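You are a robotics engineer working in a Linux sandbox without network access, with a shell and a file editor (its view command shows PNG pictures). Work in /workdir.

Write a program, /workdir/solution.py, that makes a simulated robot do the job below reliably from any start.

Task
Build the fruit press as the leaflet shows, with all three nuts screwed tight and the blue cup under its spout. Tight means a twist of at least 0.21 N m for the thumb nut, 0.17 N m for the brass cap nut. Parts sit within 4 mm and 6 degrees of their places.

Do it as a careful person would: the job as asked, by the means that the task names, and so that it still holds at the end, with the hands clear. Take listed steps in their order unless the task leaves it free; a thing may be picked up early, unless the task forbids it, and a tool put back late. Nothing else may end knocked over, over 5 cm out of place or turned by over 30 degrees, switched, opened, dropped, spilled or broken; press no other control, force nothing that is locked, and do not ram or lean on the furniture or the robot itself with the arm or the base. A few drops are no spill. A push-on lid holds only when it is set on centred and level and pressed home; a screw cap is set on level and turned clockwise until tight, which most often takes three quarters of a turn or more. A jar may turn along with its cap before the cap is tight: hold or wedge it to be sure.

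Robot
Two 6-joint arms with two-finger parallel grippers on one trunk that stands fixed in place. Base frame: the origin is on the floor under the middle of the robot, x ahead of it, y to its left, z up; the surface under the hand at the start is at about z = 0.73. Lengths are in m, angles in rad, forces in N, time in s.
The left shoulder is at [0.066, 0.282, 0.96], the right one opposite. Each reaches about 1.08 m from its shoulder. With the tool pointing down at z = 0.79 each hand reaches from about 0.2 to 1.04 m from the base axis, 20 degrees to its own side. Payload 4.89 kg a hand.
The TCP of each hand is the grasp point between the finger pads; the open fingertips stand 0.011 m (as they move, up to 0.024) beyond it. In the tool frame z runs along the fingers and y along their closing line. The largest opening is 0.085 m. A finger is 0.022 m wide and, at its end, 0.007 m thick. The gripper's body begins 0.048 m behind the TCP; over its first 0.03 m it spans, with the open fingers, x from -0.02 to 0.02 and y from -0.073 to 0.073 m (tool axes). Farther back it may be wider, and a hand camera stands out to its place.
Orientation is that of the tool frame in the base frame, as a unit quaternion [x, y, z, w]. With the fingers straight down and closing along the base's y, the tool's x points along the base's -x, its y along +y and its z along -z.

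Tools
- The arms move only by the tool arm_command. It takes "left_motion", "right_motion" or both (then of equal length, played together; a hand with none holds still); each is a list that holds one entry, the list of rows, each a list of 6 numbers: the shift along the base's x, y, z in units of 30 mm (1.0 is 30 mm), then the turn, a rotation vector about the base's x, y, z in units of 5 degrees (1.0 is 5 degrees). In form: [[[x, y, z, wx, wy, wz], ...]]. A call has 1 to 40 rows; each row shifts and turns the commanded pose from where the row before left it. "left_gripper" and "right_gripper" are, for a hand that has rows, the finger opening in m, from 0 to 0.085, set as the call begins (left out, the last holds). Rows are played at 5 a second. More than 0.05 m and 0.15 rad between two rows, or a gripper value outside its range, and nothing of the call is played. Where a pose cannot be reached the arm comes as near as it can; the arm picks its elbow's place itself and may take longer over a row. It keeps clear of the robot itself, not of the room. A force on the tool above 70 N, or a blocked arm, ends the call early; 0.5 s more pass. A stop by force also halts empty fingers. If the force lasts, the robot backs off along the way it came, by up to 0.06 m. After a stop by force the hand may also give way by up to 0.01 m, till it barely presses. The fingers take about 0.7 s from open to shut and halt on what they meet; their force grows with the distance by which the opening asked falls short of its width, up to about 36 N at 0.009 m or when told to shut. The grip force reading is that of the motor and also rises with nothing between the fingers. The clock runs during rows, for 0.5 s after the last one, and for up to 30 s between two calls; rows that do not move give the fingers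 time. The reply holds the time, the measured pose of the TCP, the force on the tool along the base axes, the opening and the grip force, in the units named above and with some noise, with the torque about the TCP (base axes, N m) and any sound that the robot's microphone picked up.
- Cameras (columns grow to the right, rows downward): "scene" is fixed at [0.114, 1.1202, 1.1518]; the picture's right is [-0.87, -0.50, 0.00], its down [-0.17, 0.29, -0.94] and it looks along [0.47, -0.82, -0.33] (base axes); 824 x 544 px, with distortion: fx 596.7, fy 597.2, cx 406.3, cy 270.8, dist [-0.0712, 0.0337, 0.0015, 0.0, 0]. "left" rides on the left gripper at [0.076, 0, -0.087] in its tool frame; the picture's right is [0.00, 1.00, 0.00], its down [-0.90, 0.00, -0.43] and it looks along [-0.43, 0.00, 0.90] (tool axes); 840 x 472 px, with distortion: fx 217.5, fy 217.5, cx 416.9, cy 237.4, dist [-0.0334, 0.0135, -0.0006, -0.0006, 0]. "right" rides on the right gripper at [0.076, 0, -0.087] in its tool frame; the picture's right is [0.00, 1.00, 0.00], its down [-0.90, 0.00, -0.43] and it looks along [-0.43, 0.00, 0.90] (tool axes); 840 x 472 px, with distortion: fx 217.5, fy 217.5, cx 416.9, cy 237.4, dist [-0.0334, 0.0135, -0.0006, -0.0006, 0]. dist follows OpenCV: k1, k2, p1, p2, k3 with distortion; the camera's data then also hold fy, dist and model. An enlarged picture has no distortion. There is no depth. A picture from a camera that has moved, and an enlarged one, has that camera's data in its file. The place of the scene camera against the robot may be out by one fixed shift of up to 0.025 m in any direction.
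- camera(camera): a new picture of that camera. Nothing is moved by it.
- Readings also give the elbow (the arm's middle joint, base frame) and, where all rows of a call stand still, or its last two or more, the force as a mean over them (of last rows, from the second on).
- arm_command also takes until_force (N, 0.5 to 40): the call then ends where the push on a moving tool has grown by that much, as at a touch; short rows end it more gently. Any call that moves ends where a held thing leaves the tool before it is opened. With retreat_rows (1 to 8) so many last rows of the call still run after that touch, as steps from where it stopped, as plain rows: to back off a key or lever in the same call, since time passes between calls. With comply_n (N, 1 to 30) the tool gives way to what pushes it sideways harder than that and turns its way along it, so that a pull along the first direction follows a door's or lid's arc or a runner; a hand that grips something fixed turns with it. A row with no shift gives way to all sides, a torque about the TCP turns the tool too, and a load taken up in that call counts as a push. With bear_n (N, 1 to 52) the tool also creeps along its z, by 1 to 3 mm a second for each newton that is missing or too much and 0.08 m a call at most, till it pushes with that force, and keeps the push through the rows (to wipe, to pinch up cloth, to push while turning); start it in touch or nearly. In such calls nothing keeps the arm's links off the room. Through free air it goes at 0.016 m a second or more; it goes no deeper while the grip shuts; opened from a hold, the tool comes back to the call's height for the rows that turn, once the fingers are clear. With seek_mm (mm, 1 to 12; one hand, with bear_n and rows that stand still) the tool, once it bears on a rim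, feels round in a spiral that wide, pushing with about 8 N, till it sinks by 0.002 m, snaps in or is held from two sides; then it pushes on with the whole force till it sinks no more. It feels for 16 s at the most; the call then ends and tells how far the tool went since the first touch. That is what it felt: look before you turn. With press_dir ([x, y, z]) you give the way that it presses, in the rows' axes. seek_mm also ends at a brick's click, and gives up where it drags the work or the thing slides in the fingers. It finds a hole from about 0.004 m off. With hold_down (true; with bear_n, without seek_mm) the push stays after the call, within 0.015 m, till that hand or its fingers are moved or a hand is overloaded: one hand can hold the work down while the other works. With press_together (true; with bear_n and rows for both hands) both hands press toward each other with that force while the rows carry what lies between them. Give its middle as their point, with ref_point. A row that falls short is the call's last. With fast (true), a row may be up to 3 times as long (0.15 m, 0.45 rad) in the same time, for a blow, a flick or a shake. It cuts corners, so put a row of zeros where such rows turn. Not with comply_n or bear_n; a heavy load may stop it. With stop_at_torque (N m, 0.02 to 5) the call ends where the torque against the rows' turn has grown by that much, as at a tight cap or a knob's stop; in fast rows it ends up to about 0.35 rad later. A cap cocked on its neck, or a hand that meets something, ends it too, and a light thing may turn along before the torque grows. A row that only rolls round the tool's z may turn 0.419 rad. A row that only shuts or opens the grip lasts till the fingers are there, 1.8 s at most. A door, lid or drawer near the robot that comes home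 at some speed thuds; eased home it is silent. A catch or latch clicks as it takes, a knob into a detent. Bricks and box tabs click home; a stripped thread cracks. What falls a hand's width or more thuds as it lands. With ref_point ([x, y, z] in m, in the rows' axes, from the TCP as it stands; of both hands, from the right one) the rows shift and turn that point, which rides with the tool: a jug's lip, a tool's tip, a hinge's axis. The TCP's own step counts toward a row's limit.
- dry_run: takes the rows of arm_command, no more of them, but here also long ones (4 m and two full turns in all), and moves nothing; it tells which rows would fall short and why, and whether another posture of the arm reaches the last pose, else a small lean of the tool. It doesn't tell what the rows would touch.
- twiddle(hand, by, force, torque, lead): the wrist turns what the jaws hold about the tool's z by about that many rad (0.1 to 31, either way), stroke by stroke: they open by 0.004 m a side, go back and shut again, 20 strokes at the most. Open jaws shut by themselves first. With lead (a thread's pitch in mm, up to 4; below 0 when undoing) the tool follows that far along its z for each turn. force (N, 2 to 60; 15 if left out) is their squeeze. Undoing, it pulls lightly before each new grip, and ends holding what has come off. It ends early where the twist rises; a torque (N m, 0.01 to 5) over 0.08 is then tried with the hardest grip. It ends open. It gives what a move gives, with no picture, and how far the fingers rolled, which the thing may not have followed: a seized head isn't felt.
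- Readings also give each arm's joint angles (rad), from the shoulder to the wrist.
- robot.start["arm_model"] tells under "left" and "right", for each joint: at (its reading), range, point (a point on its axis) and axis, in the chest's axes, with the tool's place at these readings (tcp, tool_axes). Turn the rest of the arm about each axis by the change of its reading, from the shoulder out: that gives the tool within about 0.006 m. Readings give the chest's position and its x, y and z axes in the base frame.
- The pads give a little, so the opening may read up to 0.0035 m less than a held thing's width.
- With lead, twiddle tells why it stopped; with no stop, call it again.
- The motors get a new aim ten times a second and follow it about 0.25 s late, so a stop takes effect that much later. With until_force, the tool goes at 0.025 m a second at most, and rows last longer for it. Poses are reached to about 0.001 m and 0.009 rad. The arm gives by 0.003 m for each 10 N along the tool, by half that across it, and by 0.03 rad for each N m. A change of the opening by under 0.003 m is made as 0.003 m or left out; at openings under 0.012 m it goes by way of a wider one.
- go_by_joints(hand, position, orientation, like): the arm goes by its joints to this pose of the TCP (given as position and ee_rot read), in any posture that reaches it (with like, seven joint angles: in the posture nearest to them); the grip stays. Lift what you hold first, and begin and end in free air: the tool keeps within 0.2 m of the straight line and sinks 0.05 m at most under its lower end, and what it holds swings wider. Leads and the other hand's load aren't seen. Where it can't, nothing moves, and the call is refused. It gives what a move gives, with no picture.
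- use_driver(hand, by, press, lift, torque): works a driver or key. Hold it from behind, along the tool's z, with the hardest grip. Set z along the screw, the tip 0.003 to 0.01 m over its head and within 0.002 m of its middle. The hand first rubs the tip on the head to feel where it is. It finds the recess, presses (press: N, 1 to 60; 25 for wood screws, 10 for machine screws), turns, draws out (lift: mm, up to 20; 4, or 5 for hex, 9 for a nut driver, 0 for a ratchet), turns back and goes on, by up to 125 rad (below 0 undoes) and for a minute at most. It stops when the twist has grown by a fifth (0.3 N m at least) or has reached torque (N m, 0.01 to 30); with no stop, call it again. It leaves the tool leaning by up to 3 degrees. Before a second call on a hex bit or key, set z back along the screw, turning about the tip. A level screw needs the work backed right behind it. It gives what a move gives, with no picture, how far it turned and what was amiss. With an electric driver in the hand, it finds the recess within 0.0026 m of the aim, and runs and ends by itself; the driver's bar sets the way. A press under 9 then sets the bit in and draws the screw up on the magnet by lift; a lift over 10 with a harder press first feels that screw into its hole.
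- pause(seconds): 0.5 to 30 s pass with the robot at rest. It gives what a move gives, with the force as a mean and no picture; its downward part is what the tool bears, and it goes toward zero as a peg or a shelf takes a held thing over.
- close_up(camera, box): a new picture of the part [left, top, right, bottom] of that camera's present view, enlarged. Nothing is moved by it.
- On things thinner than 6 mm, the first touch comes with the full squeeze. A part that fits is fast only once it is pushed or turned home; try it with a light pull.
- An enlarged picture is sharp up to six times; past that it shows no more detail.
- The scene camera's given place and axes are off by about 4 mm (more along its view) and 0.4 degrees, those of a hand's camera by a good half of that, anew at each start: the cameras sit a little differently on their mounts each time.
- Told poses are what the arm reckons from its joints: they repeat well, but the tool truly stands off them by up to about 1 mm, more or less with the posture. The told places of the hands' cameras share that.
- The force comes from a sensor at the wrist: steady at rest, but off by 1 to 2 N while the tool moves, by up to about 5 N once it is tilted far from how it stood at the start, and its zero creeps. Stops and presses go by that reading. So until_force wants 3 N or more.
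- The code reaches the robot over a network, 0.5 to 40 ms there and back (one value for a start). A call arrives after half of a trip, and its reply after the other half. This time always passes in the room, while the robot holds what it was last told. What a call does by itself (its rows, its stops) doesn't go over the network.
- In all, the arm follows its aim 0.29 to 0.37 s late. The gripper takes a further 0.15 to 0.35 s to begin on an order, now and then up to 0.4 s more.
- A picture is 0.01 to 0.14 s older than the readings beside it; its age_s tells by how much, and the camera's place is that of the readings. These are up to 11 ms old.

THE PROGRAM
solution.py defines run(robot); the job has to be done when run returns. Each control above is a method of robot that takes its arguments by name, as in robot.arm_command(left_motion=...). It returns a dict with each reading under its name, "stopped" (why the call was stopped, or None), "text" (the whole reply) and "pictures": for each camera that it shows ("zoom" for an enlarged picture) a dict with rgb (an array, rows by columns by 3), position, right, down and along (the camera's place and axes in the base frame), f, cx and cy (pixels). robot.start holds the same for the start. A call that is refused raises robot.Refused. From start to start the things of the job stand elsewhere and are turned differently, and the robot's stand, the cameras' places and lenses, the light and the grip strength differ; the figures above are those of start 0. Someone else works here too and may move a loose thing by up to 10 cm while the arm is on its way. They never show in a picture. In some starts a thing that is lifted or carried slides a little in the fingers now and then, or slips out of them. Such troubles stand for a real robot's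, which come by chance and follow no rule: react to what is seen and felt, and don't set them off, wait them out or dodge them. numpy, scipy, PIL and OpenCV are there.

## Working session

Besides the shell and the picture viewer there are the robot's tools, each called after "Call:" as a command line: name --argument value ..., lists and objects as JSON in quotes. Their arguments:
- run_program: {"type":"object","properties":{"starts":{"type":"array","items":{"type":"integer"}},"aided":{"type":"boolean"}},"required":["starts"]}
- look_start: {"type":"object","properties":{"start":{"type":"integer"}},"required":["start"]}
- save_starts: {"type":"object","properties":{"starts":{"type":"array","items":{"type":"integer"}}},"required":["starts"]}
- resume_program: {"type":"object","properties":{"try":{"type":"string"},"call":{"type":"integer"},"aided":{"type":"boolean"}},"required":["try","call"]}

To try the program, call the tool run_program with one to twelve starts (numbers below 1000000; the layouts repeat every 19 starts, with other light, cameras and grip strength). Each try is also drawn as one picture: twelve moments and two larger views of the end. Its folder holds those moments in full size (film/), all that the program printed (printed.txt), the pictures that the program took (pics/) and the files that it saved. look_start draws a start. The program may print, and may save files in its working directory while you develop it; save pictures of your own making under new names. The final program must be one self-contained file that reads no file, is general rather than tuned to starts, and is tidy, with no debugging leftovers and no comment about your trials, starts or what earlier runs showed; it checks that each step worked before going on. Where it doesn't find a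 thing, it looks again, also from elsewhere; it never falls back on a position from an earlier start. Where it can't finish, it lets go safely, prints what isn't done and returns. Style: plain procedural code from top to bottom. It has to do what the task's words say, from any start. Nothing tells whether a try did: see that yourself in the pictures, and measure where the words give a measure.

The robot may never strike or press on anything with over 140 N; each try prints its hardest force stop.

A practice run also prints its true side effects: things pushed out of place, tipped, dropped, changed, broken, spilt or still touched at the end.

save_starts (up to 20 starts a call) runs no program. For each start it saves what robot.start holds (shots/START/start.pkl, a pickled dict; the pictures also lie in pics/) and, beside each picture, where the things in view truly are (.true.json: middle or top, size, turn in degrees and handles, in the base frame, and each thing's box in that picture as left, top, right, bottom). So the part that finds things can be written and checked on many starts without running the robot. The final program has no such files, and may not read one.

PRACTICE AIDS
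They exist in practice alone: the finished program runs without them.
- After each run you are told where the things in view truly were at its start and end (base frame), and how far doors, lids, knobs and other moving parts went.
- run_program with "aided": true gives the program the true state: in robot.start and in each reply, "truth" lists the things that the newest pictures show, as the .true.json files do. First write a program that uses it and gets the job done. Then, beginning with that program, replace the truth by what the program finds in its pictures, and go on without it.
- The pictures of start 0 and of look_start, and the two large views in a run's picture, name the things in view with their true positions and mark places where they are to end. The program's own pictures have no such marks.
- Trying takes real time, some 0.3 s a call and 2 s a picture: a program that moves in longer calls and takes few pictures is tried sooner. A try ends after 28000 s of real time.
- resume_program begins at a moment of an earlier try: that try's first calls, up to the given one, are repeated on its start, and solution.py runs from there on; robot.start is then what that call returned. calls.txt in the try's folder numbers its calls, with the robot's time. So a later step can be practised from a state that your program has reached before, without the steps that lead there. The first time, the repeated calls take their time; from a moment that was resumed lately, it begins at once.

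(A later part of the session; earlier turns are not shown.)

```bash
cd /workdir; cat src/00_head* src/10_geometry* src/20_parts*
```

```text
"""Builds the fruit press in the leaflet's order, finding every part with the hand cameras.

Poses are 4 x 4 frames in the base frame (m, rad). A part's frame has its origin under its middle; the stand's x runs
along its posts and its -y through the gap for the spout."""
from functools import lru_cache
from itertools import product

import cv2
import numpy as np
from numpy.linalg import inv, norm
from scipy.spatial import ConvexHull
from scipy.spatial.transform import Rotation

HANDS = ("left", "right")
SIDE = {"left": 1, "right": -1}
OPEN = 0.085

STATE = {}     # the robot, the table's height, the full squeeze, extra room for the arms, the planner's leanings
READINGS = {}  # the robot's newest readings
AIM = {}       # hand: the commanded pose
BASE = {}      # hand: where the arm's base axis meets its shoulder's height
LENS = {}      # hand: the camera's wide picture, for its lens data
BALANCE = {}   # hand: the colour gains that make white things white
CAMERA = {}    # hand: the camera's told pose in the tool frame
MOUNT = {}     # hand: the calibrated correction to that pose
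WORLD = {}     # name: pose of each part that is not in a hand
HELD = {}      # hand: (name, pose in the tool frame)
HOME = {}      # name: the pose in which the part last stood on the table or a tray
LOST = {}      # name: the spot near which a part has gone missing
BUILT = {}     # name of each part that is in place: what it sits on


class Setback(Exception):
    """A step did not work out and may be tried again."""


# ---------------------------------------------------------------- frames

def frame(position=(0, 0, 0), yaw=0.0):
    """A level frame at this position, turned by yaw about the vertical."""
    T = np.eye(4)
    T[:2, :2] = [[np.cos(yaw), -np.sin(yaw)], [np.sin(yaw), np.cos(yaw)]]
    T[:3, 3] = position
    return T


def at(x=0.0, y=0.0, z=0.0, degrees=0.0):
    """The same from millimetres and degrees."""
    return frame((x / 1000, y / 1000, z / 1000), np.radians(degrees))


def twist(x):
    """The frame for a shift x[:3] and a rotation vector x[3:6]."""
    T = frame(x[:3])
    T[:3, :3] = cv2.Rodrigues(np.array(x[3:6], float))[0]
    return T


def shifted(T, dx=0.0, dy=0.0, dz=0.0):
    return frame((dx, dy, dz)) @ T


def apply(T, points):
    return np.asarray(points, float) @ T[:3, :3].T + T[:3, 3]


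def yaw_of(T):
    return np.arctan2(T[1, 0] - T[0, 1], T[0, 0] + T[1, 1])


def tilt_of(T):
    return np.arccos(np.clip(T[2, 2], -1, 1))


def turn_between(A, B):
    return Rotation.from_matrix(B[:3, :3] @ A[:3, :3].T).as_rotvec()


def wrap(angle, period=2 * np.pi):
    return (angle + period / 2) % period - period / 2


def apart(A, B):
    """Level distance between two frames."""
    return norm(A[:2, 3] - B[:2, 3])


# ---------------------------------------------------------------- shapes, as unions of convex solids (mm)

def lathe(profile, x=0.0, y=0.0, sides=36, phase=0.0):
    """Corners of a convex solid of revolution; profile lists (radius, height)."""
    a = np.radians(phase) + np.arange(sides) * 2 * np.pi / sides
    return np.vstack([np.c_[x + r * np.cos(a), y + r * np.sin(a), a * 0 + z] for r, z in profile])


def rod(radius, z0, z1, x=0.0, y=0.0, sides=36):
    return lathe([(radius, z0), (radius, z1)], x, y, sides)


def block(x0, x1, y0, y1, z0, z1):
    return np.array([(x, y, z) for x in (x0, x1) for y in (y0, y1) for z in (z0, z1)], float)


def turned(points, degrees):
    return apply(frame(yaw=np.radians(degrees)), points)


def wall(profile, angles, x=0.0):
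    """A ring's segments between these angles; profile is its convex cross-section."""
    section = np.array([(r, 0, z) for r, z in profile], float)
    return [np.vstack([turned(section, a), turned(section, b)]) + (x, 0, 0) for a, b in zip(angles, angles[1:])]


def tube(r0, r1, z0, z1, angles, x=0.0):
    return wall([(r0, z0), (r1, z0), (r1, z1), (r0, z1)], angles, x)


def hull_of(points):
    hull = ConvexHull(points)
    planes = hull.equations[np.unique(hull.equations.round(5), axis=0, return_index=True)[1]]
    middle = (points.min(0) + points.max(0)) / 2
    return hull, (planes, middle, norm(points - middle, axis=1).max())


def shape(solids, spacing, plain=()):
    """Points along the outer edges of the solids; the plain solids hide edges but have none."""
    corners = [np.asarray(s, float) / 1000 for s in list(solids) + list(plain)]
    hulls, bodies = zip(*map(hull_of, corners))
    rows = []
    for k, hull in enumerate(hulls[:len(solids)]):
        normals = hull.equations[:, :3]
        for i, (triangle, neighbours) in enumerate(zip(hull.simplices, hull.neighbors)):
            for c, j in enumerate(neighbours):
                if j > i and normals[i] @ normals[j] < 0.9999:
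                    a, b = corners[k][np.delete(triangle, c)]
                    count = max(1, int(round(norm(b - a) * 1000 / spacing)))
                    rows += [np.r_[a + (b - a) * (m + 0.5) / count, (b - a) / norm(b - a), normals[i], normals[j], k]
                             for m in range(count)]
    rows = np.array(rows).reshape(-1, 13)
    for k, (planes, _, _) in enumerate(bodies):
        rows = rows[(rows[:, 12] == k) | ((rows[:, :3] @ planes[:, :3].T + planes[:, 3]).max(1) > 5e-5)]
    return {"points": rows[:, :3], "tangents": rows[:, 3:6], "n1": rows[:, 6:9], "n2": rows[:, 9:12],
            "bodies": bodies, "solids": corners, "corners": np.vstack(corners)}


def hidden(points, eye, bodies):
    """Which points the convex bodies hide from the eye."""
    rays = eye - points
    out = np.zeros(len(points), bool)
    for planes, middle, radius in bodies:
        t = np.clip(((middle - points) * rays).sum(1) / (rays * rays).sum(1), 0, 1)
        near = np.flatnonzero(~out & (norm(points + t[:, None] * rays - middle, axis=1) < radius))
        if len(near):
            height = points[near] @ planes[:, :3].T + planes[:, 3]
            slope = rays[near] @ planes[:, :3].T
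            t = -height / np.where(np.abs(slope) < 1e-12, 1e-12, slope)
            out[near] = np.where(slope <= -1e-12, t, 0).max(1) < np.where(slope > -1e-12, t, 1).min(1)
    return out


# ---------------------------------------------------------------- the parts

POST_X, POST_TOP, STUD_TOP, PLATE_TOP = 106, 200, 232, 70
PAN_FLOOR, SLOT_FLOOR, SLOT_RADIUS, FLOOR_TOP, HOOP_SEAT = 4, 5, 48.6, 21, 77
CUP_OUT = 125
RACK = [(x, y) for y in (-35, 35) for x in range(-112, 113, 56)]
TRAY_TOP = 0.005
STAVE = np.vstack([block(-12, 12, -4.5, 4.5, 2.2, 85.8), block(-10.9, 10.9, -3.4, 3.4, 0, 88)])


def arc(count, start=0, end=360):
    return np.linspace(start, end, count + 1)


def ring_wall(angles):
    return wall([(78.8, PLATE_TOP), (86.2, PLATE_TOP), (86.2, 80), (81.2, 80), (78.8, 77)], angles)


def stand_shape():
    solids = [np.vstack([rod(29.3, 59.6, PLATE_TOP - 0.7, x, y, 24) for x in (-98.3, 98.3) for y in (-60.3, 60.3)])]
    solids += ring_wall(arc(28, -79.2, 259.2))
    for x in (-POST_X, POST_X):
        solids += [rod(12, PLATE_TOP, 77.7, x), rod(8, 77.7, POST_TOP, x), rod(3.9, POST_TOP, 226.5, x, sides=16),
                   lathe([(3.2, 226.5), (3.2, STUD_TOP - 1), (2.2, STUD_TOP)], x, sides=16)]
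    return shape(solids, 5)


def pan_shape():
    solids = wall([(72.8, 0), (77.8, 0), (77.8, 22.3), (75.2, 22.3), (72.8, 19.2)], arc(28, -80.1, 260.1))
    solids += [block(x - 1.35, x + 1.35, -119.6, -73.2, 0, 16) for x in (-10.95, 10.95)]
    lug = [(x, y, z) for x in (-12, 12) for y, z in ((60.6, PAN_FLOOR), (66, PAN_FLOOR), (66, 12.3), (63, 12.3), (60.6, 8))]
    solids += [turned(lug, 72 * k) for k in range(5)]
    return shape(solids, 4, [rod(72.5, 0, PAN_FLOOR), block(-9.6, 9.6, -119.6, -70, 0, PAN_FLOOR)])


def floor_shape():
    k = 1 / np.cos(np.pi / 10)
    solids = wall([(54.5 * k, 0), (59.8 * k, 0), (59.8 * k, 21), (56.5 * k, 21), (54.5 * k, 18)], arc(10))
    solids.append(lathe([(43.7 * k, 0), (43.7 * k, 21.5)], sides=10))
    return shape(solids, 4, [lathe([(57 * k, 0), (57 * k, SLOT_FLOOR)], sides=10)])


def bar_shape():
    solids = [block(-96, 96, -9, 9, 2, 17.6), rod(17.9, 0, 28), rod(7.2, 28, 68.5, sides=24), rod(11, 68.5, 72.5),
              lathe([(7.5, 72.5), (7.5, 86.3), (5.3, 88.2)], sides=4), rod(2.8, 88.2, 100, sides=16)]
    for x in (-POST_X, POST_X):
        solids += tube(4.6, 13.9, 0, 20.3, arc(24), x)
    return shape(solids, 3)


def wheel_shape():
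    ball = lathe([(4.1, 0), (8, 4.4), (8, 11.6), (4.1, 16)], 50, sides=12)
    spoke = rod(4.4, 14, 44, sides=12)[:, ::-1] + (0, 0, 8)
    return shape(tube(8.25, 18.8, 0, 16, arc(4)) + [turned(s, 90 * k) for k in range(4) for s in (ball, spoke)], 3)


def part(model, colour, level, symmetry):
    """level: height (mm) of the outline that is searched for; symmetry: equal turns in a circle, 0 if round."""
    return dict(model, colour=colour, level=level / 1000, symmetry=symmetry)


PARTS = {
    "stand": part(stand_shape(), "red", PLATE_TOP, 2),
    "cup": part(shape(wall([(25, 0), (28.9, 54), (25.7, 54), (22, 0)], arc(36)), 4, [rod(23, 0, 3)]), "blue", 54, 0),
    "pan": part(pan_shape(), "grey", 19.5, 1),
    "floor": part(floor_shape(), "dark", 21, 10),
    "stave": part(shape([STAVE], 2), "wood", 88, 2),
    "rack": part(shape([STAVE + (x, y, 0) for x, y in RACK], 3,
                       [block(x - 15.5, x + 15.5, y - 8, y + 8, 0, 22) for x, y in RACK]), "wood", 88, 2),
    "hoop": part(shape(wall([(60.6, 0), (61.4, 0), (61.4, 20), (45.5, 20), (45.5, 16)], arc(48)), 4), "grey", 20, 0),
    "plunger": part(shape([rod(42.5, 0, 16), lathe([(16, 16), (16, 88), (14, 90)]), rod(11.9, 90, 91)], 4),
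                    "wood", 16, 0),
    "crossbar": part(bar_shape(), "red", 19, 2),
    "thumb nut": part(shape([lathe([(14.7, 6.3), (14.7, 19), (13.1, 21)]), rod(9, 0, 6.3), rod(4, -0.1, 1)], 2),
                      "dark", 18, 0),
    "handwheel": part(wheel_shape(), "red or dark", 14, 4),
    "cap nut": part(shape([lathe([(12.2, 0), (12.2, 16.1), (8.55, 20.3)]), rod(3, -0.1, 1)], 2), "brass", 17, 0),
}
# kind: the tilts (degrees) at which a fallen part can come to lie; at the first it lies on its side
FALLS = {"cup": (86, 180), "stave": (90,), "hoop": (180,), "plunger": (110, 180), "crossbar": (95,),
         "thumb nut": (90, 43, 180), "cap nut": (90, 131, 180)}
RING_BACK = shape(ring_wall(arc(4, 66, 114)), 2)
RING_BACK = dict(RING_BACK, **{key: RING_BACK[key][np.abs(RING_BACK["points"][:, 0]) < 0.012]
                               for key in ("points", "tangents", "n1", "n2")})
FIXTURES = {"holder": shape([block(-15.5, 15.5, -8, 8, 0, 22)], 4),
            "leaflet": shape([], 1, [block(0.37 * z, 200, -240, 240, 0, z + 15) for z in range(0, 280, 15)])}


def kind_of(name):
    return name.rstrip(" 0123456789")


def model_of(name):
    return FIXTURES.get(kind_of(name)) or PARTS[kind_of(name)]


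def corners_of(name, T):
    return apply(T, model_of(name)["corners"])


def resting(name, tilt):
    """The part's poses on a level top at this tilt (degrees), each in a level frame under its middle."""
    rests = []
    for spin in (0, 90) if kind_of(name) == "stave" and tilt else (0,):
        T = twist((0, 0, 0, np.radians(tilt), 0, 0)) @ at(degrees=spin)
        low, high = (limit(corners_of(name, T), axis=0) for limit in (np.min, np.max))
        rests.append(frame(-np.r_[(low + high)[:2] / 2, low[2]]) @ T)
    return rests


def rests_of(name):
    return [np.eye(4)] + [T for tilt in FALLS.get(kind_of(name), ()) for T in resting(name, tilt)]


def scenery(*without):
    return [(model_of(name), T) for name, T in WORLD.items() if name not in without]


def fingertip(width):
    """How far the fingertips stand beyond the TCP at this opening."""
    return np.sqrt(0.05715 ** 2 - (width / 2 - 0.0052) ** 2) - 0.0330


@lru_cache(None)
def hand_shape(width_mm):
    """The gripper with its camera, in the tool frame."""
    half, tip = width_mm / 2, fingertip(width_mm / 1000) * 1000
    elbow = 64 + half * 0.28
    finger = [block(-11, 11, half, half + 7, tip - 38, tip), block(-11, 11, half + 6, half + 13, tip - 42, tip - 6),
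              np.vstack([block(-19, 19, half, half + 29, tip - 52, tip - 41), block(-19, 19, 5, elbow, -98, tip - 85)])]
    body = np.vstack([block(-19, 19, -18, 18, -60, -48), block(-19, 19, -42, 42, -105, -78)])
    return shape([], 1, finger + [f * (1, -1, 1) for f in finger] + [body, rod(39, -200, -97, sides=12),
                                                                   block(-54, -30, -25, 25, -128, -81)])


CAMERA_BODY = shape([], 1, [block(59, 100, -25, 25, -118, -78)])
```

```bash
cd /workdir; cat src/30_vision* src/35_search* src/40_room*
```

```text
# ---------------------------------------------------------------- fitting shapes to pictures

NUDGES = [twist(1e-5 * axis) for axis in np.eye(6)]
FAR, NEAR = (0.008, 0.005, 0.003, 0.0015, 0.0008, 0.0005), (0.003, 0.0015, 0.0008, 0.0005)


def camera_of(view):
    return view["told"] @ MOUNT[view["hand"]]


def pixels(view, camera, points):
    q = (points - camera[:3, 3]) @ camera[:3, :3]
    depth = np.maximum(q[..., 2], 1e-3)
    x, y = q[..., 0] / depth, q[..., 1] / depth
    if "dist" in view:
        k1, k2, p1, p2 = view["dist"][:4]
        r2 = np.minimum(x * x + y * y, 6.0)
        gain = 1 + k1 * r2 + k2 * r2 * r2
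        x, y = x * gain + 2 * p1 * x * y + p2 * (r2 + 2 * x * x), y * gain + p1 * (r2 + 2 * y * y) + 2 * p2 * x * y
    return np.stack([view["cx"] + view["f"] * x, view["cy"] + view.get("fy", view["f"]) * y], -1)


def outer_edges(model, eye):
    """Which of the model's edge points are on an outline or a crease for an eye at this place in its frame."""
    rays = (eye - model["points"]) / norm(eye - model["points"], axis=1)[:, None]
    f1, f2, along = ((rays * model[key]).sum(1) for key in ("n1", "n2", "tangents"))
    crease = (model["n1"] * model["n2"]).sum(1) < 0.85
    drawn = ((f1 * f2 < 0) | ((f1 > 0) & (f2 > 0) & crease)) & (np.abs(along) < 0.95)
    drawn[drawn] = ~hidden((model["points"] + 1e-4 * (model["n1"] + model["n2"]))[drawn], eye, model["bodies"])
    return drawn


def visible_edges(view, model, T, others):
    """Indices of the model's edge points that this view should show."""
    camera, points = camera_of(view), apply(T, model["points"] + 1e-4 * (model["n1"] + model["n2"]))
    foot = np.clip(points[:, 2].min(), STATE["table"], STATE["table"] + TRAY_TOP)
    drawn = outer_edges(model, apply(inv(T), camera[:3, 3])) & (points[:, 2] > foot + 0.003)
    uv = pixels(view, camera, points)
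    rows, columns = view["rgb"].shape[:2]
    index = np.flatnonzero(drawn & (uv > 5).all(1) & (uv < (columns - 6, rows - 6)).all(1))
    for other, W in list(others) + view["fingers"]:
        index = index[~hidden(apply(inv(W), points[index]), apply(inv(W), camera[:3, 3]), other["bodies"])]
    return index


def edge_candidates(view, uv, normals, step):
    """The strongest colour edges along each normal: their offsets in pixels and their weights."""
    blur = round(max(0.8, 0.6 * step) * 2) / 2
    if blur not in view["blurred"]:
        view["blurred"][blur] = cv2.GaussianBlur(view["rgb"].astype(np.float32), (0, 0), blur)
    offsets = np.arange(-15, 16) * step
    profile = 0
    for side in (-2.0, 0.0, 2.0):
        line = uv[:, None] + offsets[None, :, None] * normals[:, None] + side * (normals[:, ::-1] * (1, -1))[:, None]
        profile = profile + cv2.remap(view["blurred"][blur], line.astype(np.float32), None, cv2.INTER_LINEAR,
                                      borderMode=cv2.BORDER_REPLICATE) / 3
    change = profile[:, 2:] - profile[:, :-2]
    slope = norm(change - 0.5 * change.mean(2, keepdims=True), axis=2) / (profile[:, 1:-1].mean(2) + 60)
    before, here, after = slope[:, :-2], slope[:, 1:-1], slope[:, 2:]
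    peaks = np.where((here > before) & (here >= after), here, 0)
    exact = offsets[2:-2] + step * 0.5 * (after - before) / np.maximum(2 * here - before - after, 1e-9)
    best = np.argsort(-peaks, axis=1)[:, :4]
    strength = np.take_along_axis(peaks, best, 1)
    weights = strength ** 3 / (strength ** 3 + 0.03 ** 3) * np.sqrt(strength / (strength[:, :1] + 1e-9))
    return np.where(strength > 0, np.take_along_axis(exact, best, 1), 0), weights


def measure_edges(view, points, tangents, reach):
    """Looks for edges within reach (m) across these world points."""
    camera = camera_of(view)
    uv = pixels(view, camera, points)
    along = pixels(view, camera, points + 1e-4 * tangents) - uv
    normals = along[:, ::-1] * (1, -1) / (norm(along, axis=1)[:, None] + 1e-12)
    scale = view["f"] / np.median((points - camera[:3, 3]) @ camera[:3, 2])
    step = max(0.6, reach * scale / 12)
    return (uv, normals, step, scale) + edge_candidates(view, uv, normals, step)


def solve_edges(jacobian, offsets, weights, widths, prior, x):
    """The step that lays the most points on edges, each point choosing softly among its candidates."""
    dx = np.zeros(len(x))
    for shrink in (1.0, 1.0, 0.7, 0.7, 0.5, 0.5, 0.35, 0.35):
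        width = np.maximum(widths * shrink, 0.9)[:, None]
        w = weights * np.exp(-0.5 * ((offsets - (jacobian @ dx)[:, None]) / width) ** 2)
        w = w / (w.sum(1, keepdims=True) + 0.25) / width ** 2
        H = (jacobian * w.sum(1)[:, None]).T @ jacobian + np.diag(prior ** -2.0)
        dx = np.linalg.solve(H, jacobian.T @ (w * offsets).sum(1) - x / prior ** 2)
    return dx


def fit_all(views, things, slack, reaches, others=(), mount=None, pivot=np.eye(4)):
    """Adjusts the poses of things, a list of (model, pose), and with mount that hand's camera too.

    slack gives how far a pose may move along and about the axes of pivot, a frame in the thing's own.
    Returns the poses and their scores."""
    count = 6 * len(things)
    prior = np.maximum(np.r_[np.tile(slack, len(things)), [0.002] * 3 + [0.004] * 3], 1e-7)
    x = np.zeros(count + 6)
    first_mount = MOUNT[mount] if mount else None
    poses = [T for _, T in things]
    for reach in reaches:
        blocks = []
        for view in views:
            camera = camera_of(view)
            for k, (model, _) in enumerate(things):
                T = poses[k]
                rest = [(m, W) for j, ((m, _), W) in enumerate(zip(things, poses)) if j != k]
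                index = visible_edges(view, model, T, list(others) + rest)
                if len(index) < 6:
                    continue
                P = model["points"][index]
                uv, normals, step, _, offsets, weights = measure_edges(
                    view, apply(T, P), model["tangents"][index] @ T[:3, :3].T, reach)
                J = np.zeros((len(P), len(x)))
                for i, nudge in enumerate(NUDGES):
                    if slack[i]:
                        moved = apply(T @ pivot @ nudge @ inv(pivot), P)
                        J[:, 6 * k + i] = ((pixels(view, camera, moved) - uv) * normals).sum(1) / 1e-5
                    if mount:
                        J[:, count + i] = ((pixels(view, camera @ nudge, apply(T, P)) - uv) * normals).sum(1) / 1e-5
                blocks.append((J, offsets, weights, np.full(len(P), 5 * step if step > 0.6 else 2.0)))
        if not blocks:
            return poses, [0.0] * len(things)
        x += solve_edges(*map(np.concatenate, zip(*blocks)), prior, x)
        poses = [T @ pivot @ twist(x[6 * k:6 * k + 6]) @ inv(pivot) for k, (_, T) in enumerate(things)]
        if mount:
            MOUNT[mount] = first_mount @ twist(x[count:])
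    placed = [(model, T) for (model, _), T in zip(things, poses)]
    return poses, [score(views, *placed[k], list(others) + placed[:k] + placed[k + 1:]) for k in range(len(placed))]


def fit(views, model, T, slack, reaches, others=(), pivot=np.eye(4)):
    slack = np.multiply(slack, [1, 1, 1, 1, 1, model["symmetry"] > 0])
    poses, scores = fit_all(views, [(model, T)], slack, reaches, others, pivot=pivot)
    return poses[0], scores[0]


def score(views, model, T, others=()):
    """The share of the model's visible edge points that lie on an edge in the pictures."""
    hits = [np.zeros(0)]
    for view in views:
        index = visible_edges(view, model, T, others)
        if len(index) >= 6:
            _, _, _, scale, offsets, weights = measure_edges(
                view, apply(T, model["points"][index]), model["tangents"][index] @ T[:3, :3].T, 0)
            hits.append((weights * np.exp(-0.5 * (offsets / max(1.0, 0.0003 * scale)) ** 2)).max(1))
    hits = np.concatenate(hits)
    return hits.sum() / (len(hits) + 5)


# ---------------------------------------------------------------- searching pictures for parts

def coloured(rgb, colour):
    """How well each pixel has this colour, from 0 to 1."""
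    r, g, b = np.moveaxis(np.log(rgb + 6.0), -1, 0)
    warm, yellow = r - g, g - b

    def above(value, limit, softness):
        return np.clip((value - limit) / softness + 0.5, 0, 1)

    grey = above(0.27, np.abs(warm), 0.1) * above(0.3, np.abs(yellow), 0.1)
    dark = grey * above(np.log(0.6 * np.percentile(rgb.max(-1), 90) + 6), np.maximum(r, b), 0.25)
    red = above(warm, 0.62, 0.15)
    return {"red": red, "dark": dark, "red or dark": np.maximum(red, dark), "grey": grey * (1 - 0.7 * dark),
            "blue": above(b - r, 0.45, 0.2), "brass": above(yellow - warm, 0.36, 0.16),
            "wood": above(r - b, 0.35, 0.15) * (1 - red)}[colour]


def top_view(view, middle, z, radius, cell):
    """The picture as it would lie on the level z; rows run along y and columns along x."""
    steps = np.arange(-int(radius / cell), int(radius / cell) + 1) * cell
    x, y = np.meshgrid(middle[0] + steps, middle[1] + steps)
    uv = pixels(view, camera_of(view), np.stack([x, y, x * 0 + z], -1)).astype(np.float32)
    rgb = cv2.remap(cv2.GaussianBlur(view["rgb"].astype(np.float32), (0, 0), 0.7), uv, None, cv2.INTER_LINEAR,
                    borderMode=cv2.BORDER_REPLICATE)
    return rgb * BALANCE[view["hand"]], x, y, (uv > 0).all(-1) & (uv < view["rgb"].shape[1::-1]).all(-1)


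def edge_field(rgb):
    """Edge directions as doubled angles, with a strength that saturates."""
    smooth = cv2.GaussianBlur(rgb, (0, 0), 0.8)
    gx, gy = (cv2.Sobel(smooth, -1, dx, 1 - dx) / (8 * smooth.mean(2, keepdims=True) + 480) for dx in (1, 0))
    c, s = (gx * gx - gy * gy).sum(2), 2 * (gx * gy).sum(2)
    strength = np.hypot(c, s) + 0.025 ** 2
    return c / strength, s / strength


def outline_template(model, T, cell):
    """The outline and the filled area of a part from above, as correlation kernels; if upright, only at its level."""
    P, t = apply(T, model["points"]), model["tangents"] @ T[:3, :3].T
    solids = [apply(T, corners) for corners in model["solids"]]
    if tilt_of(T) < 0.01:
        upward = (model["n1"] + model["n2"])[:, 2] > -0.01
        keep = (np.abs(P[:, 2] - model["level"]) < 0.0045) & (np.abs(t[:, 2]) < 0.3) & upward
        solids = [Q for Q in solids if abs(Q[:, 2].max() - model["level"]) < 0.0045]
    else:
        keep = outer_edges(model, apply(inv(T), (0, 0, 10))) & (np.abs(t[:, 2]) < 0.7)
    half = int(np.abs(np.vstack(solids + [P[keep]])[:, :2]).max() / cell) + 3
    column, row = (np.round(P[keep, :2] / cell).astype(int) + half).T
    angle = 2 * np.arctan2(t[keep, 0], -t[keep, 1])
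    kernels = np.zeros((3, 2 * half + 1, 2 * half + 1), np.float32)
    np.add.at(kernels[0], (row, column), np.cos(angle) / keep.sum())
    np.add.at(kernels[1], (row, column), np.sin(angle) / keep.sum())
    for Q in solids:
        cv2.fillConvexPoly(kernels[2], cv2.convexHull(np.round(Q[:, :2] / cell).astype(np.int32) + half), 1)
    kernels[2] /= kernels[2].sum()
    return kernels


def search(view, model, middle, radius, foot, count, rest=np.eye(4)):
    """The likeliest poses, with their values, of a part that rests on the height foot within radius of middle."""
    corners = apply(rest, model["corners"])
    level = model["level"] if tilt_of(rest) < 0.01 else 0.6 * corners[:, 2].max()
    symmetry = model["symmetry"] if abs(rest[2, 2]) > 0.99 else 1
    size = norm(corners[:, :2], axis=1).max()
    cell = 0.001 if size < 0.03 else 0.0015 if size < 0.07 else 0.002
    rgb, x, y, seen = top_view(view, middle, foot + level, radius + size, cell)
    fields = [f * seen for f in edge_field(rgb) + (coloured(rgb, model["colour"]).astype(np.float32),)]
    steps = int(2 * np.pi / symmetry * size / cell / 2.5) + 1 if symmetry else 1
    best, best_yaw = np.full(x.shape, -1.0), np.zeros(x.shape)
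    for yaw in np.arange(steps) * 2 * np.pi / max(symmetry, 1) / steps:
        c, s, fill = (cv2.filter2D(f, -1, k, borderType=cv2.BORDER_CONSTANT)
                      for f, k in zip(fields, outline_template(model, frame(yaw=yaw) @ rest, cell)))
        value = (c + s + 0.2) * np.clip(fill / 0.7, 0, 1)
        best_yaw[value > best] = yaw
        best = np.maximum(best, value)
    best[np.hypot(x - middle[0], y - middle[1]) > radius] = -1
    found = []
    while len(found) < count and best.max() > 0.3:
        peak = np.unravel_index(best.argmax(), best.shape)
        found.append((frame((x[peak], y[peak], foot), best_yaw[peak]) @ rest, best[peak]))
        best[np.hypot(x - x[peak], y - y[peak]) < max(0.012, size / 4)] = -1
    return found


def likeliest(views, model, T, moves, others, cell=0.001):
    """The pose T @ move whose edges lie best on those in the pictures, blurred to this cell size."""
    poses = T @ np.array(moves)
    turn = poses[:, :3, :3].transpose(0, 2, 1)
    value = np.zeros(len(poses))
    for view in views:
        camera = camera_of(view)
        index = visible_edges(view, model, T, others)
        index = index[::len(index) // 300 + 1]
        if len(index) >= 6:
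            points = model["points"][index] @ turn + poses[:, None, :3, 3]
            uv = pixels(view, camera, points)
            along = pixels(view, camera, points + 1e-4 * model["tangents"][index] @ turn) - uv
            angle = 2 * np.arctan2(along[..., 0], -along[..., 1])
            zoom = round(min(1, norm(points[0].mean(0) - camera[:3, 3]) / view["f"] / cell), 2)
            if zoom not in view["fields"]:
                view["fields"][zoom] = edge_field(cv2.resize(view["rgb"].astype(np.float32), None, fx=zoom, fy=zoom,
                                                             interpolation=cv2.INTER_AREA))
            c, s = (cv2.remap(field, ((uv + 0.5) * zoom - 0.5).astype(np.float32), None, cv2.INTER_LINEAR)
                    for field in view["fields"][zoom])
            value += (c * np.cos(angle) + s * np.sin(angle)).sum(1)
    return poses[value.argmax()] if value.any() else T


def jolts(model, scale, count):
    """No move, then a scatter of small ones about the part's middle."""
    middle = frame(model["points"].mean(0))
    size = norm(model["corners"] - middle[:3, 3], axis=1).max()
    spread = np.r_[[0.004] * 3, np.multiply(min(0.005 / size, 0.25), (1, 1, model["symmetry"] > 0))]
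    steps = np.random.default_rng(round(100 * scale)).normal(0, scale * spread, (count, 6))
    return [np.eye(4)] + [middle @ twist(x) @ inv(middle) for x in steps]


def polish(views, model, T, others, scales):
    """The best fit, with its score, that is reached from T by jolts of these sizes."""
    middle, slack = frame(model["points"].mean(0)), (0.004, 0.004, 0.004, 0.1, 0.1, 0.1)
    for scale in scales:
        T, quality = max((fit(views, model, T @ jolt, slack, NEAR[:3], others, middle)
                          for jolt in jolts(model, scale, 8 * (scale > 0))), key=lambda result: result[1])
    return T, quality


def tumble(views, model, T, others):
    """The pose near T, however raised or tilted, that fits the views best, and its score."""
    middle = frame(model["points"].mean(0))
    ray = camera_of(views[0])[:3, 3] - (T @ middle)[:3, 3]
    tilts = [middle @ twist((0, 0, 0, *T[:3, :3].T @ (a, b, 0))) @ inv(middle)
             for a in np.arange(-3, 4) * 0.13 for b in np.arange(-3, 4) * 0.13]
    lifts = [inv(T) @ frame(ray / norm(ray) * lift) @ T for lift in np.arange(-0.008, 0.05, 0.004)]
    scales = (2.2, 1.8, 1.4, 1, 0.7, 0.4) if np.ptp(model["corners"], axis=0).max() > 0.14 else (1, 0.7, 0.4)
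    T = likeliest(views, model, T, [lift @ tilt for lift in lifts for tilt in tilts], (), 0.0025 * scales[0])
    for scale in scales:
        T = likeliest(views, model, T, jolts(model, scale, 500), others, 0.0025 * scale)
    return polish(views, model, T, others, [0])


def turns(count):
    return [frame(yaw=2 * np.pi * k / count) for k in range(count)]


def nearby(model):
    """Level moves of up to 12 mm and 16 degrees."""
    steps = np.arange(-12, 13, 2)
    angles = {0: [0], 1: range(-16, 17, 2)}.get(model["symmetry"], range(-6, 7, 2))
    return [at(x, y, 0, a) for x in steps for y in steps for a in angles]


# ---------------------------------------------------------------- room for the arms

DOWN = np.diag([-1.0, 1.0, -1.0, 1.0])
MAP_CELL, MAP_CORNER, MAP_SIZE = 0.002, np.array([0.0, -0.8]), (600, 900)
UPPER_ARM, FOREARM, LINK_RADIUS = 0.425, 0.392, 0.064
BALL = lathe([(np.sin(a), -np.cos(a)) for a in (0.15, 0.4, 0.65, 0.9, 1.15, 1.5)], sides=17)


def cells(points):
    """Rows and columns of these points on the maps."""
    column, row = np.clip(np.round((points[:, :2] - MAP_CORNER) / MAP_CELL), 0, np.subtract(MAP_SIZE, 1)).T
    return row.astype(np.int32), column.astype(np.int32)


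def disc(radius):
    return cv2.getStructuringElement(cv2.MORPH_ELLIPSE, (2 * round(radius / MAP_CELL) + 1,) * 2)


def height_map(margin, *without):
    """The top of everything that is known to stand on the table, widened by margin."""
    things = tuple((name, T.tobytes()) for name, T in WORLD.items() if name not in without)
    return drawn_map(things, STATE["table"], margin)


@lru_cache(12)
def drawn_map(things, table, margin):
    heights = np.full(MAP_SIZE[::-1], table, np.float32)
    solids = [apply(np.frombuffer(T).reshape(4, 4), solid) for name, T in things for solid in model_of(name)["solids"]]
    for corners in sorted(solids, key=lambda c: c[:, 2].max()):
        cv2.fillConvexPoly(heights, cv2.convexHull(np.c_[cells(corners)[::-1]]), float(corners[:, 2].max()))
    return cv2.dilate(heights, disc(margin))


@lru_cache(None)
def hand_points(width_mm):
    """Points all over the surface of the gripper and its camera, in the tool frame."""
    points = []
    for model in (hand_shape(width_mm), CAMERA_BODY):
        for corners, (planes, _, _) in zip(model["solids"], model["bodies"]):
            axes = [np.linspace(a, b, int((b - a) / 0.005) + 2) for a, b in zip(corners.min(0), corners.max(0))]
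            grid = np.stack(np.meshgrid(*axes), -1).reshape(-1, 3)
            depth = -(grid @ planes[:, :3].T + planes[:, 3]).max(1)
            points += [corners, grid[(depth > -1e-6) & (depth < 0.003)]]
    return np.vstack(points)


def heading(hand, point):
    """The direction of the arm's plane while its wrist is over this point."""
    d = point[:2] - BASE[hand][:2]
    return np.arctan2(d[1], d[0]) + SIDE[hand] * np.arcsin(min(1, 0.134 / norm(d)))


def posture(hand, T):
    """The tool's lean (a rotation vector) and roll, both against the arm's heading."""
    M = frame(yaw=-heading(hand, T[:3, 3] - 0.242 * T[:3, 2])) @ T @ DOWN
    return turn_between(frame(yaw=yaw_of(M)), M), yaw_of(M)


def arm_points(hand, T, spare=0.003):
    """Points on the underside of wrist and forearm, or None if the pose is not within reach with this to spare."""
    centre = T[:3, 3] - 0.242 * T[:3, 2]
    ahead, left, up = frame(yaw=heading(hand, centre))[:3, :3].T
    axis = np.cross(T[:3, 2], left)
    inner = centre - 0.1 * axis / norm(axis)
    outer = inner + 0.127 * SIDE[hand] * left
    r, h = (outer - BASE[hand]) @ ahead, (outer - BASE[hand]) @ up
    span = np.hypot(r, h)
    lean, roll = posture(hand, T)
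    if not 0.16 < span < UPPER_ARM + FOREARM - spare or abs(roll) > 2.9 - norm(lean) / 2:
        return None
    if any(norm((T[:3, 3] - base)[:2]) < (0.23 if side == hand else 0.34) for side, base in BASE.items()):
        return None
    rise = np.arctan2(h, r) + np.arccos((UPPER_ARM ** 2 + span ** 2 - FOREARM ** 2) / (2 * UPPER_ARM * span))
    elbow = BASE[hand] + UPPER_ARM * (np.cos(rise) * ahead + np.sin(rise) * up)
    line = np.vstack([np.linspace(centre, inner, 8), np.linspace(inner, outer, 10)]
                     + [np.linspace(outer, elbow, 28) + out * SIDE[hand] * left for out in (-0.01, 0.02)])
    return (line[:, None] + BALL * (LINK_RADIUS + STATE["wary"])).reshape(-1, 3)


def headroom(hand, T, width, heights, load=None):
    """The least height of arm, hand and load (name, pose in the tool) over the map; -inf if out of reach."""
    arm = arm_points(hand, T)
    if arm is None:
        return -np.inf
    points = [arm, apply(T, hand_points(round(width * 1000)))]
    if load:
        points.append(apply(T @ load[1], np.vstack([model_of(load[0])[key] for key in ("points", "corners")])))
    points = np.vstack(points)
    return (points[:, 2] - heights[cells(points)]).min()


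def poses_between(hand, start, goal):
    """Poses along the straight line, with the roll kept inside the wrist's range."""
    (lean0, roll0), (lean1, roll1) = posture(hand, start), posture(hand, goal)
    wrist0, wrist1 = (T[:3, 3] - 0.242 * T[:3, 2] for T in (start, goal))
    turn = abs(roll1 - roll0 + heading(hand, wrist1) - heading(hand, wrist0)) + norm(lean1 - lean0)
    count = int(max(apart(start, goal) / 0.035, turn / 0.125)) + 1
    return [frame(start[:3, 3] + s * (goal - start)[:3, 3], heading(hand, wrist0 + s * (wrist1 - wrist0)))
            @ twist(np.r_[0, 0, 0, lean0 + s * (lean1 - lean0)]) @ frame(yaw=roll0 + s * (roll1 - roll0)) @ DOWN
            for s in np.linspace(0, 1, count + 1)]


def route(hand, start, goal, width, load=None, margins=(0.024, 0.018, 0.012)):
    """Poses that rise from start, pass over everything and end straight above goal; None if there are none."""
    line = poses_between(hand, start, goal)
    for margin in margins:
        heights = height_map(margin)
        lifts = np.zeros(len(line))
        for _ in range(2):
            lifts += [np.clip(1.5 * margin - 0.011 - headroom(hand, shifted(T, dz=dz), width, heights, load), 0, 1)
                      for T, dz in zip(line, lifts)]
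        least = lifts + [T[2, 3] for T in line]
        z = np.minimum(np.maximum.accumulate(least), np.maximum.accumulate(least[::-1])[::-1])
        z = np.maximum(z, np.maximum(np.r_[z[1:], 0], np.r_[0, z[:-1]]))
        choices = [[shifted(T, dz=height - T[2, 3]) for height in np.linspace(high, low, 6)]
                   for T, high, low in zip(line, z, least)]
        poses = [next((T for T in choice if arm_points(hand, T) is not None), None) for choice in choices]
        if all(T is not None for T in poses):
            return poses
    return None
```

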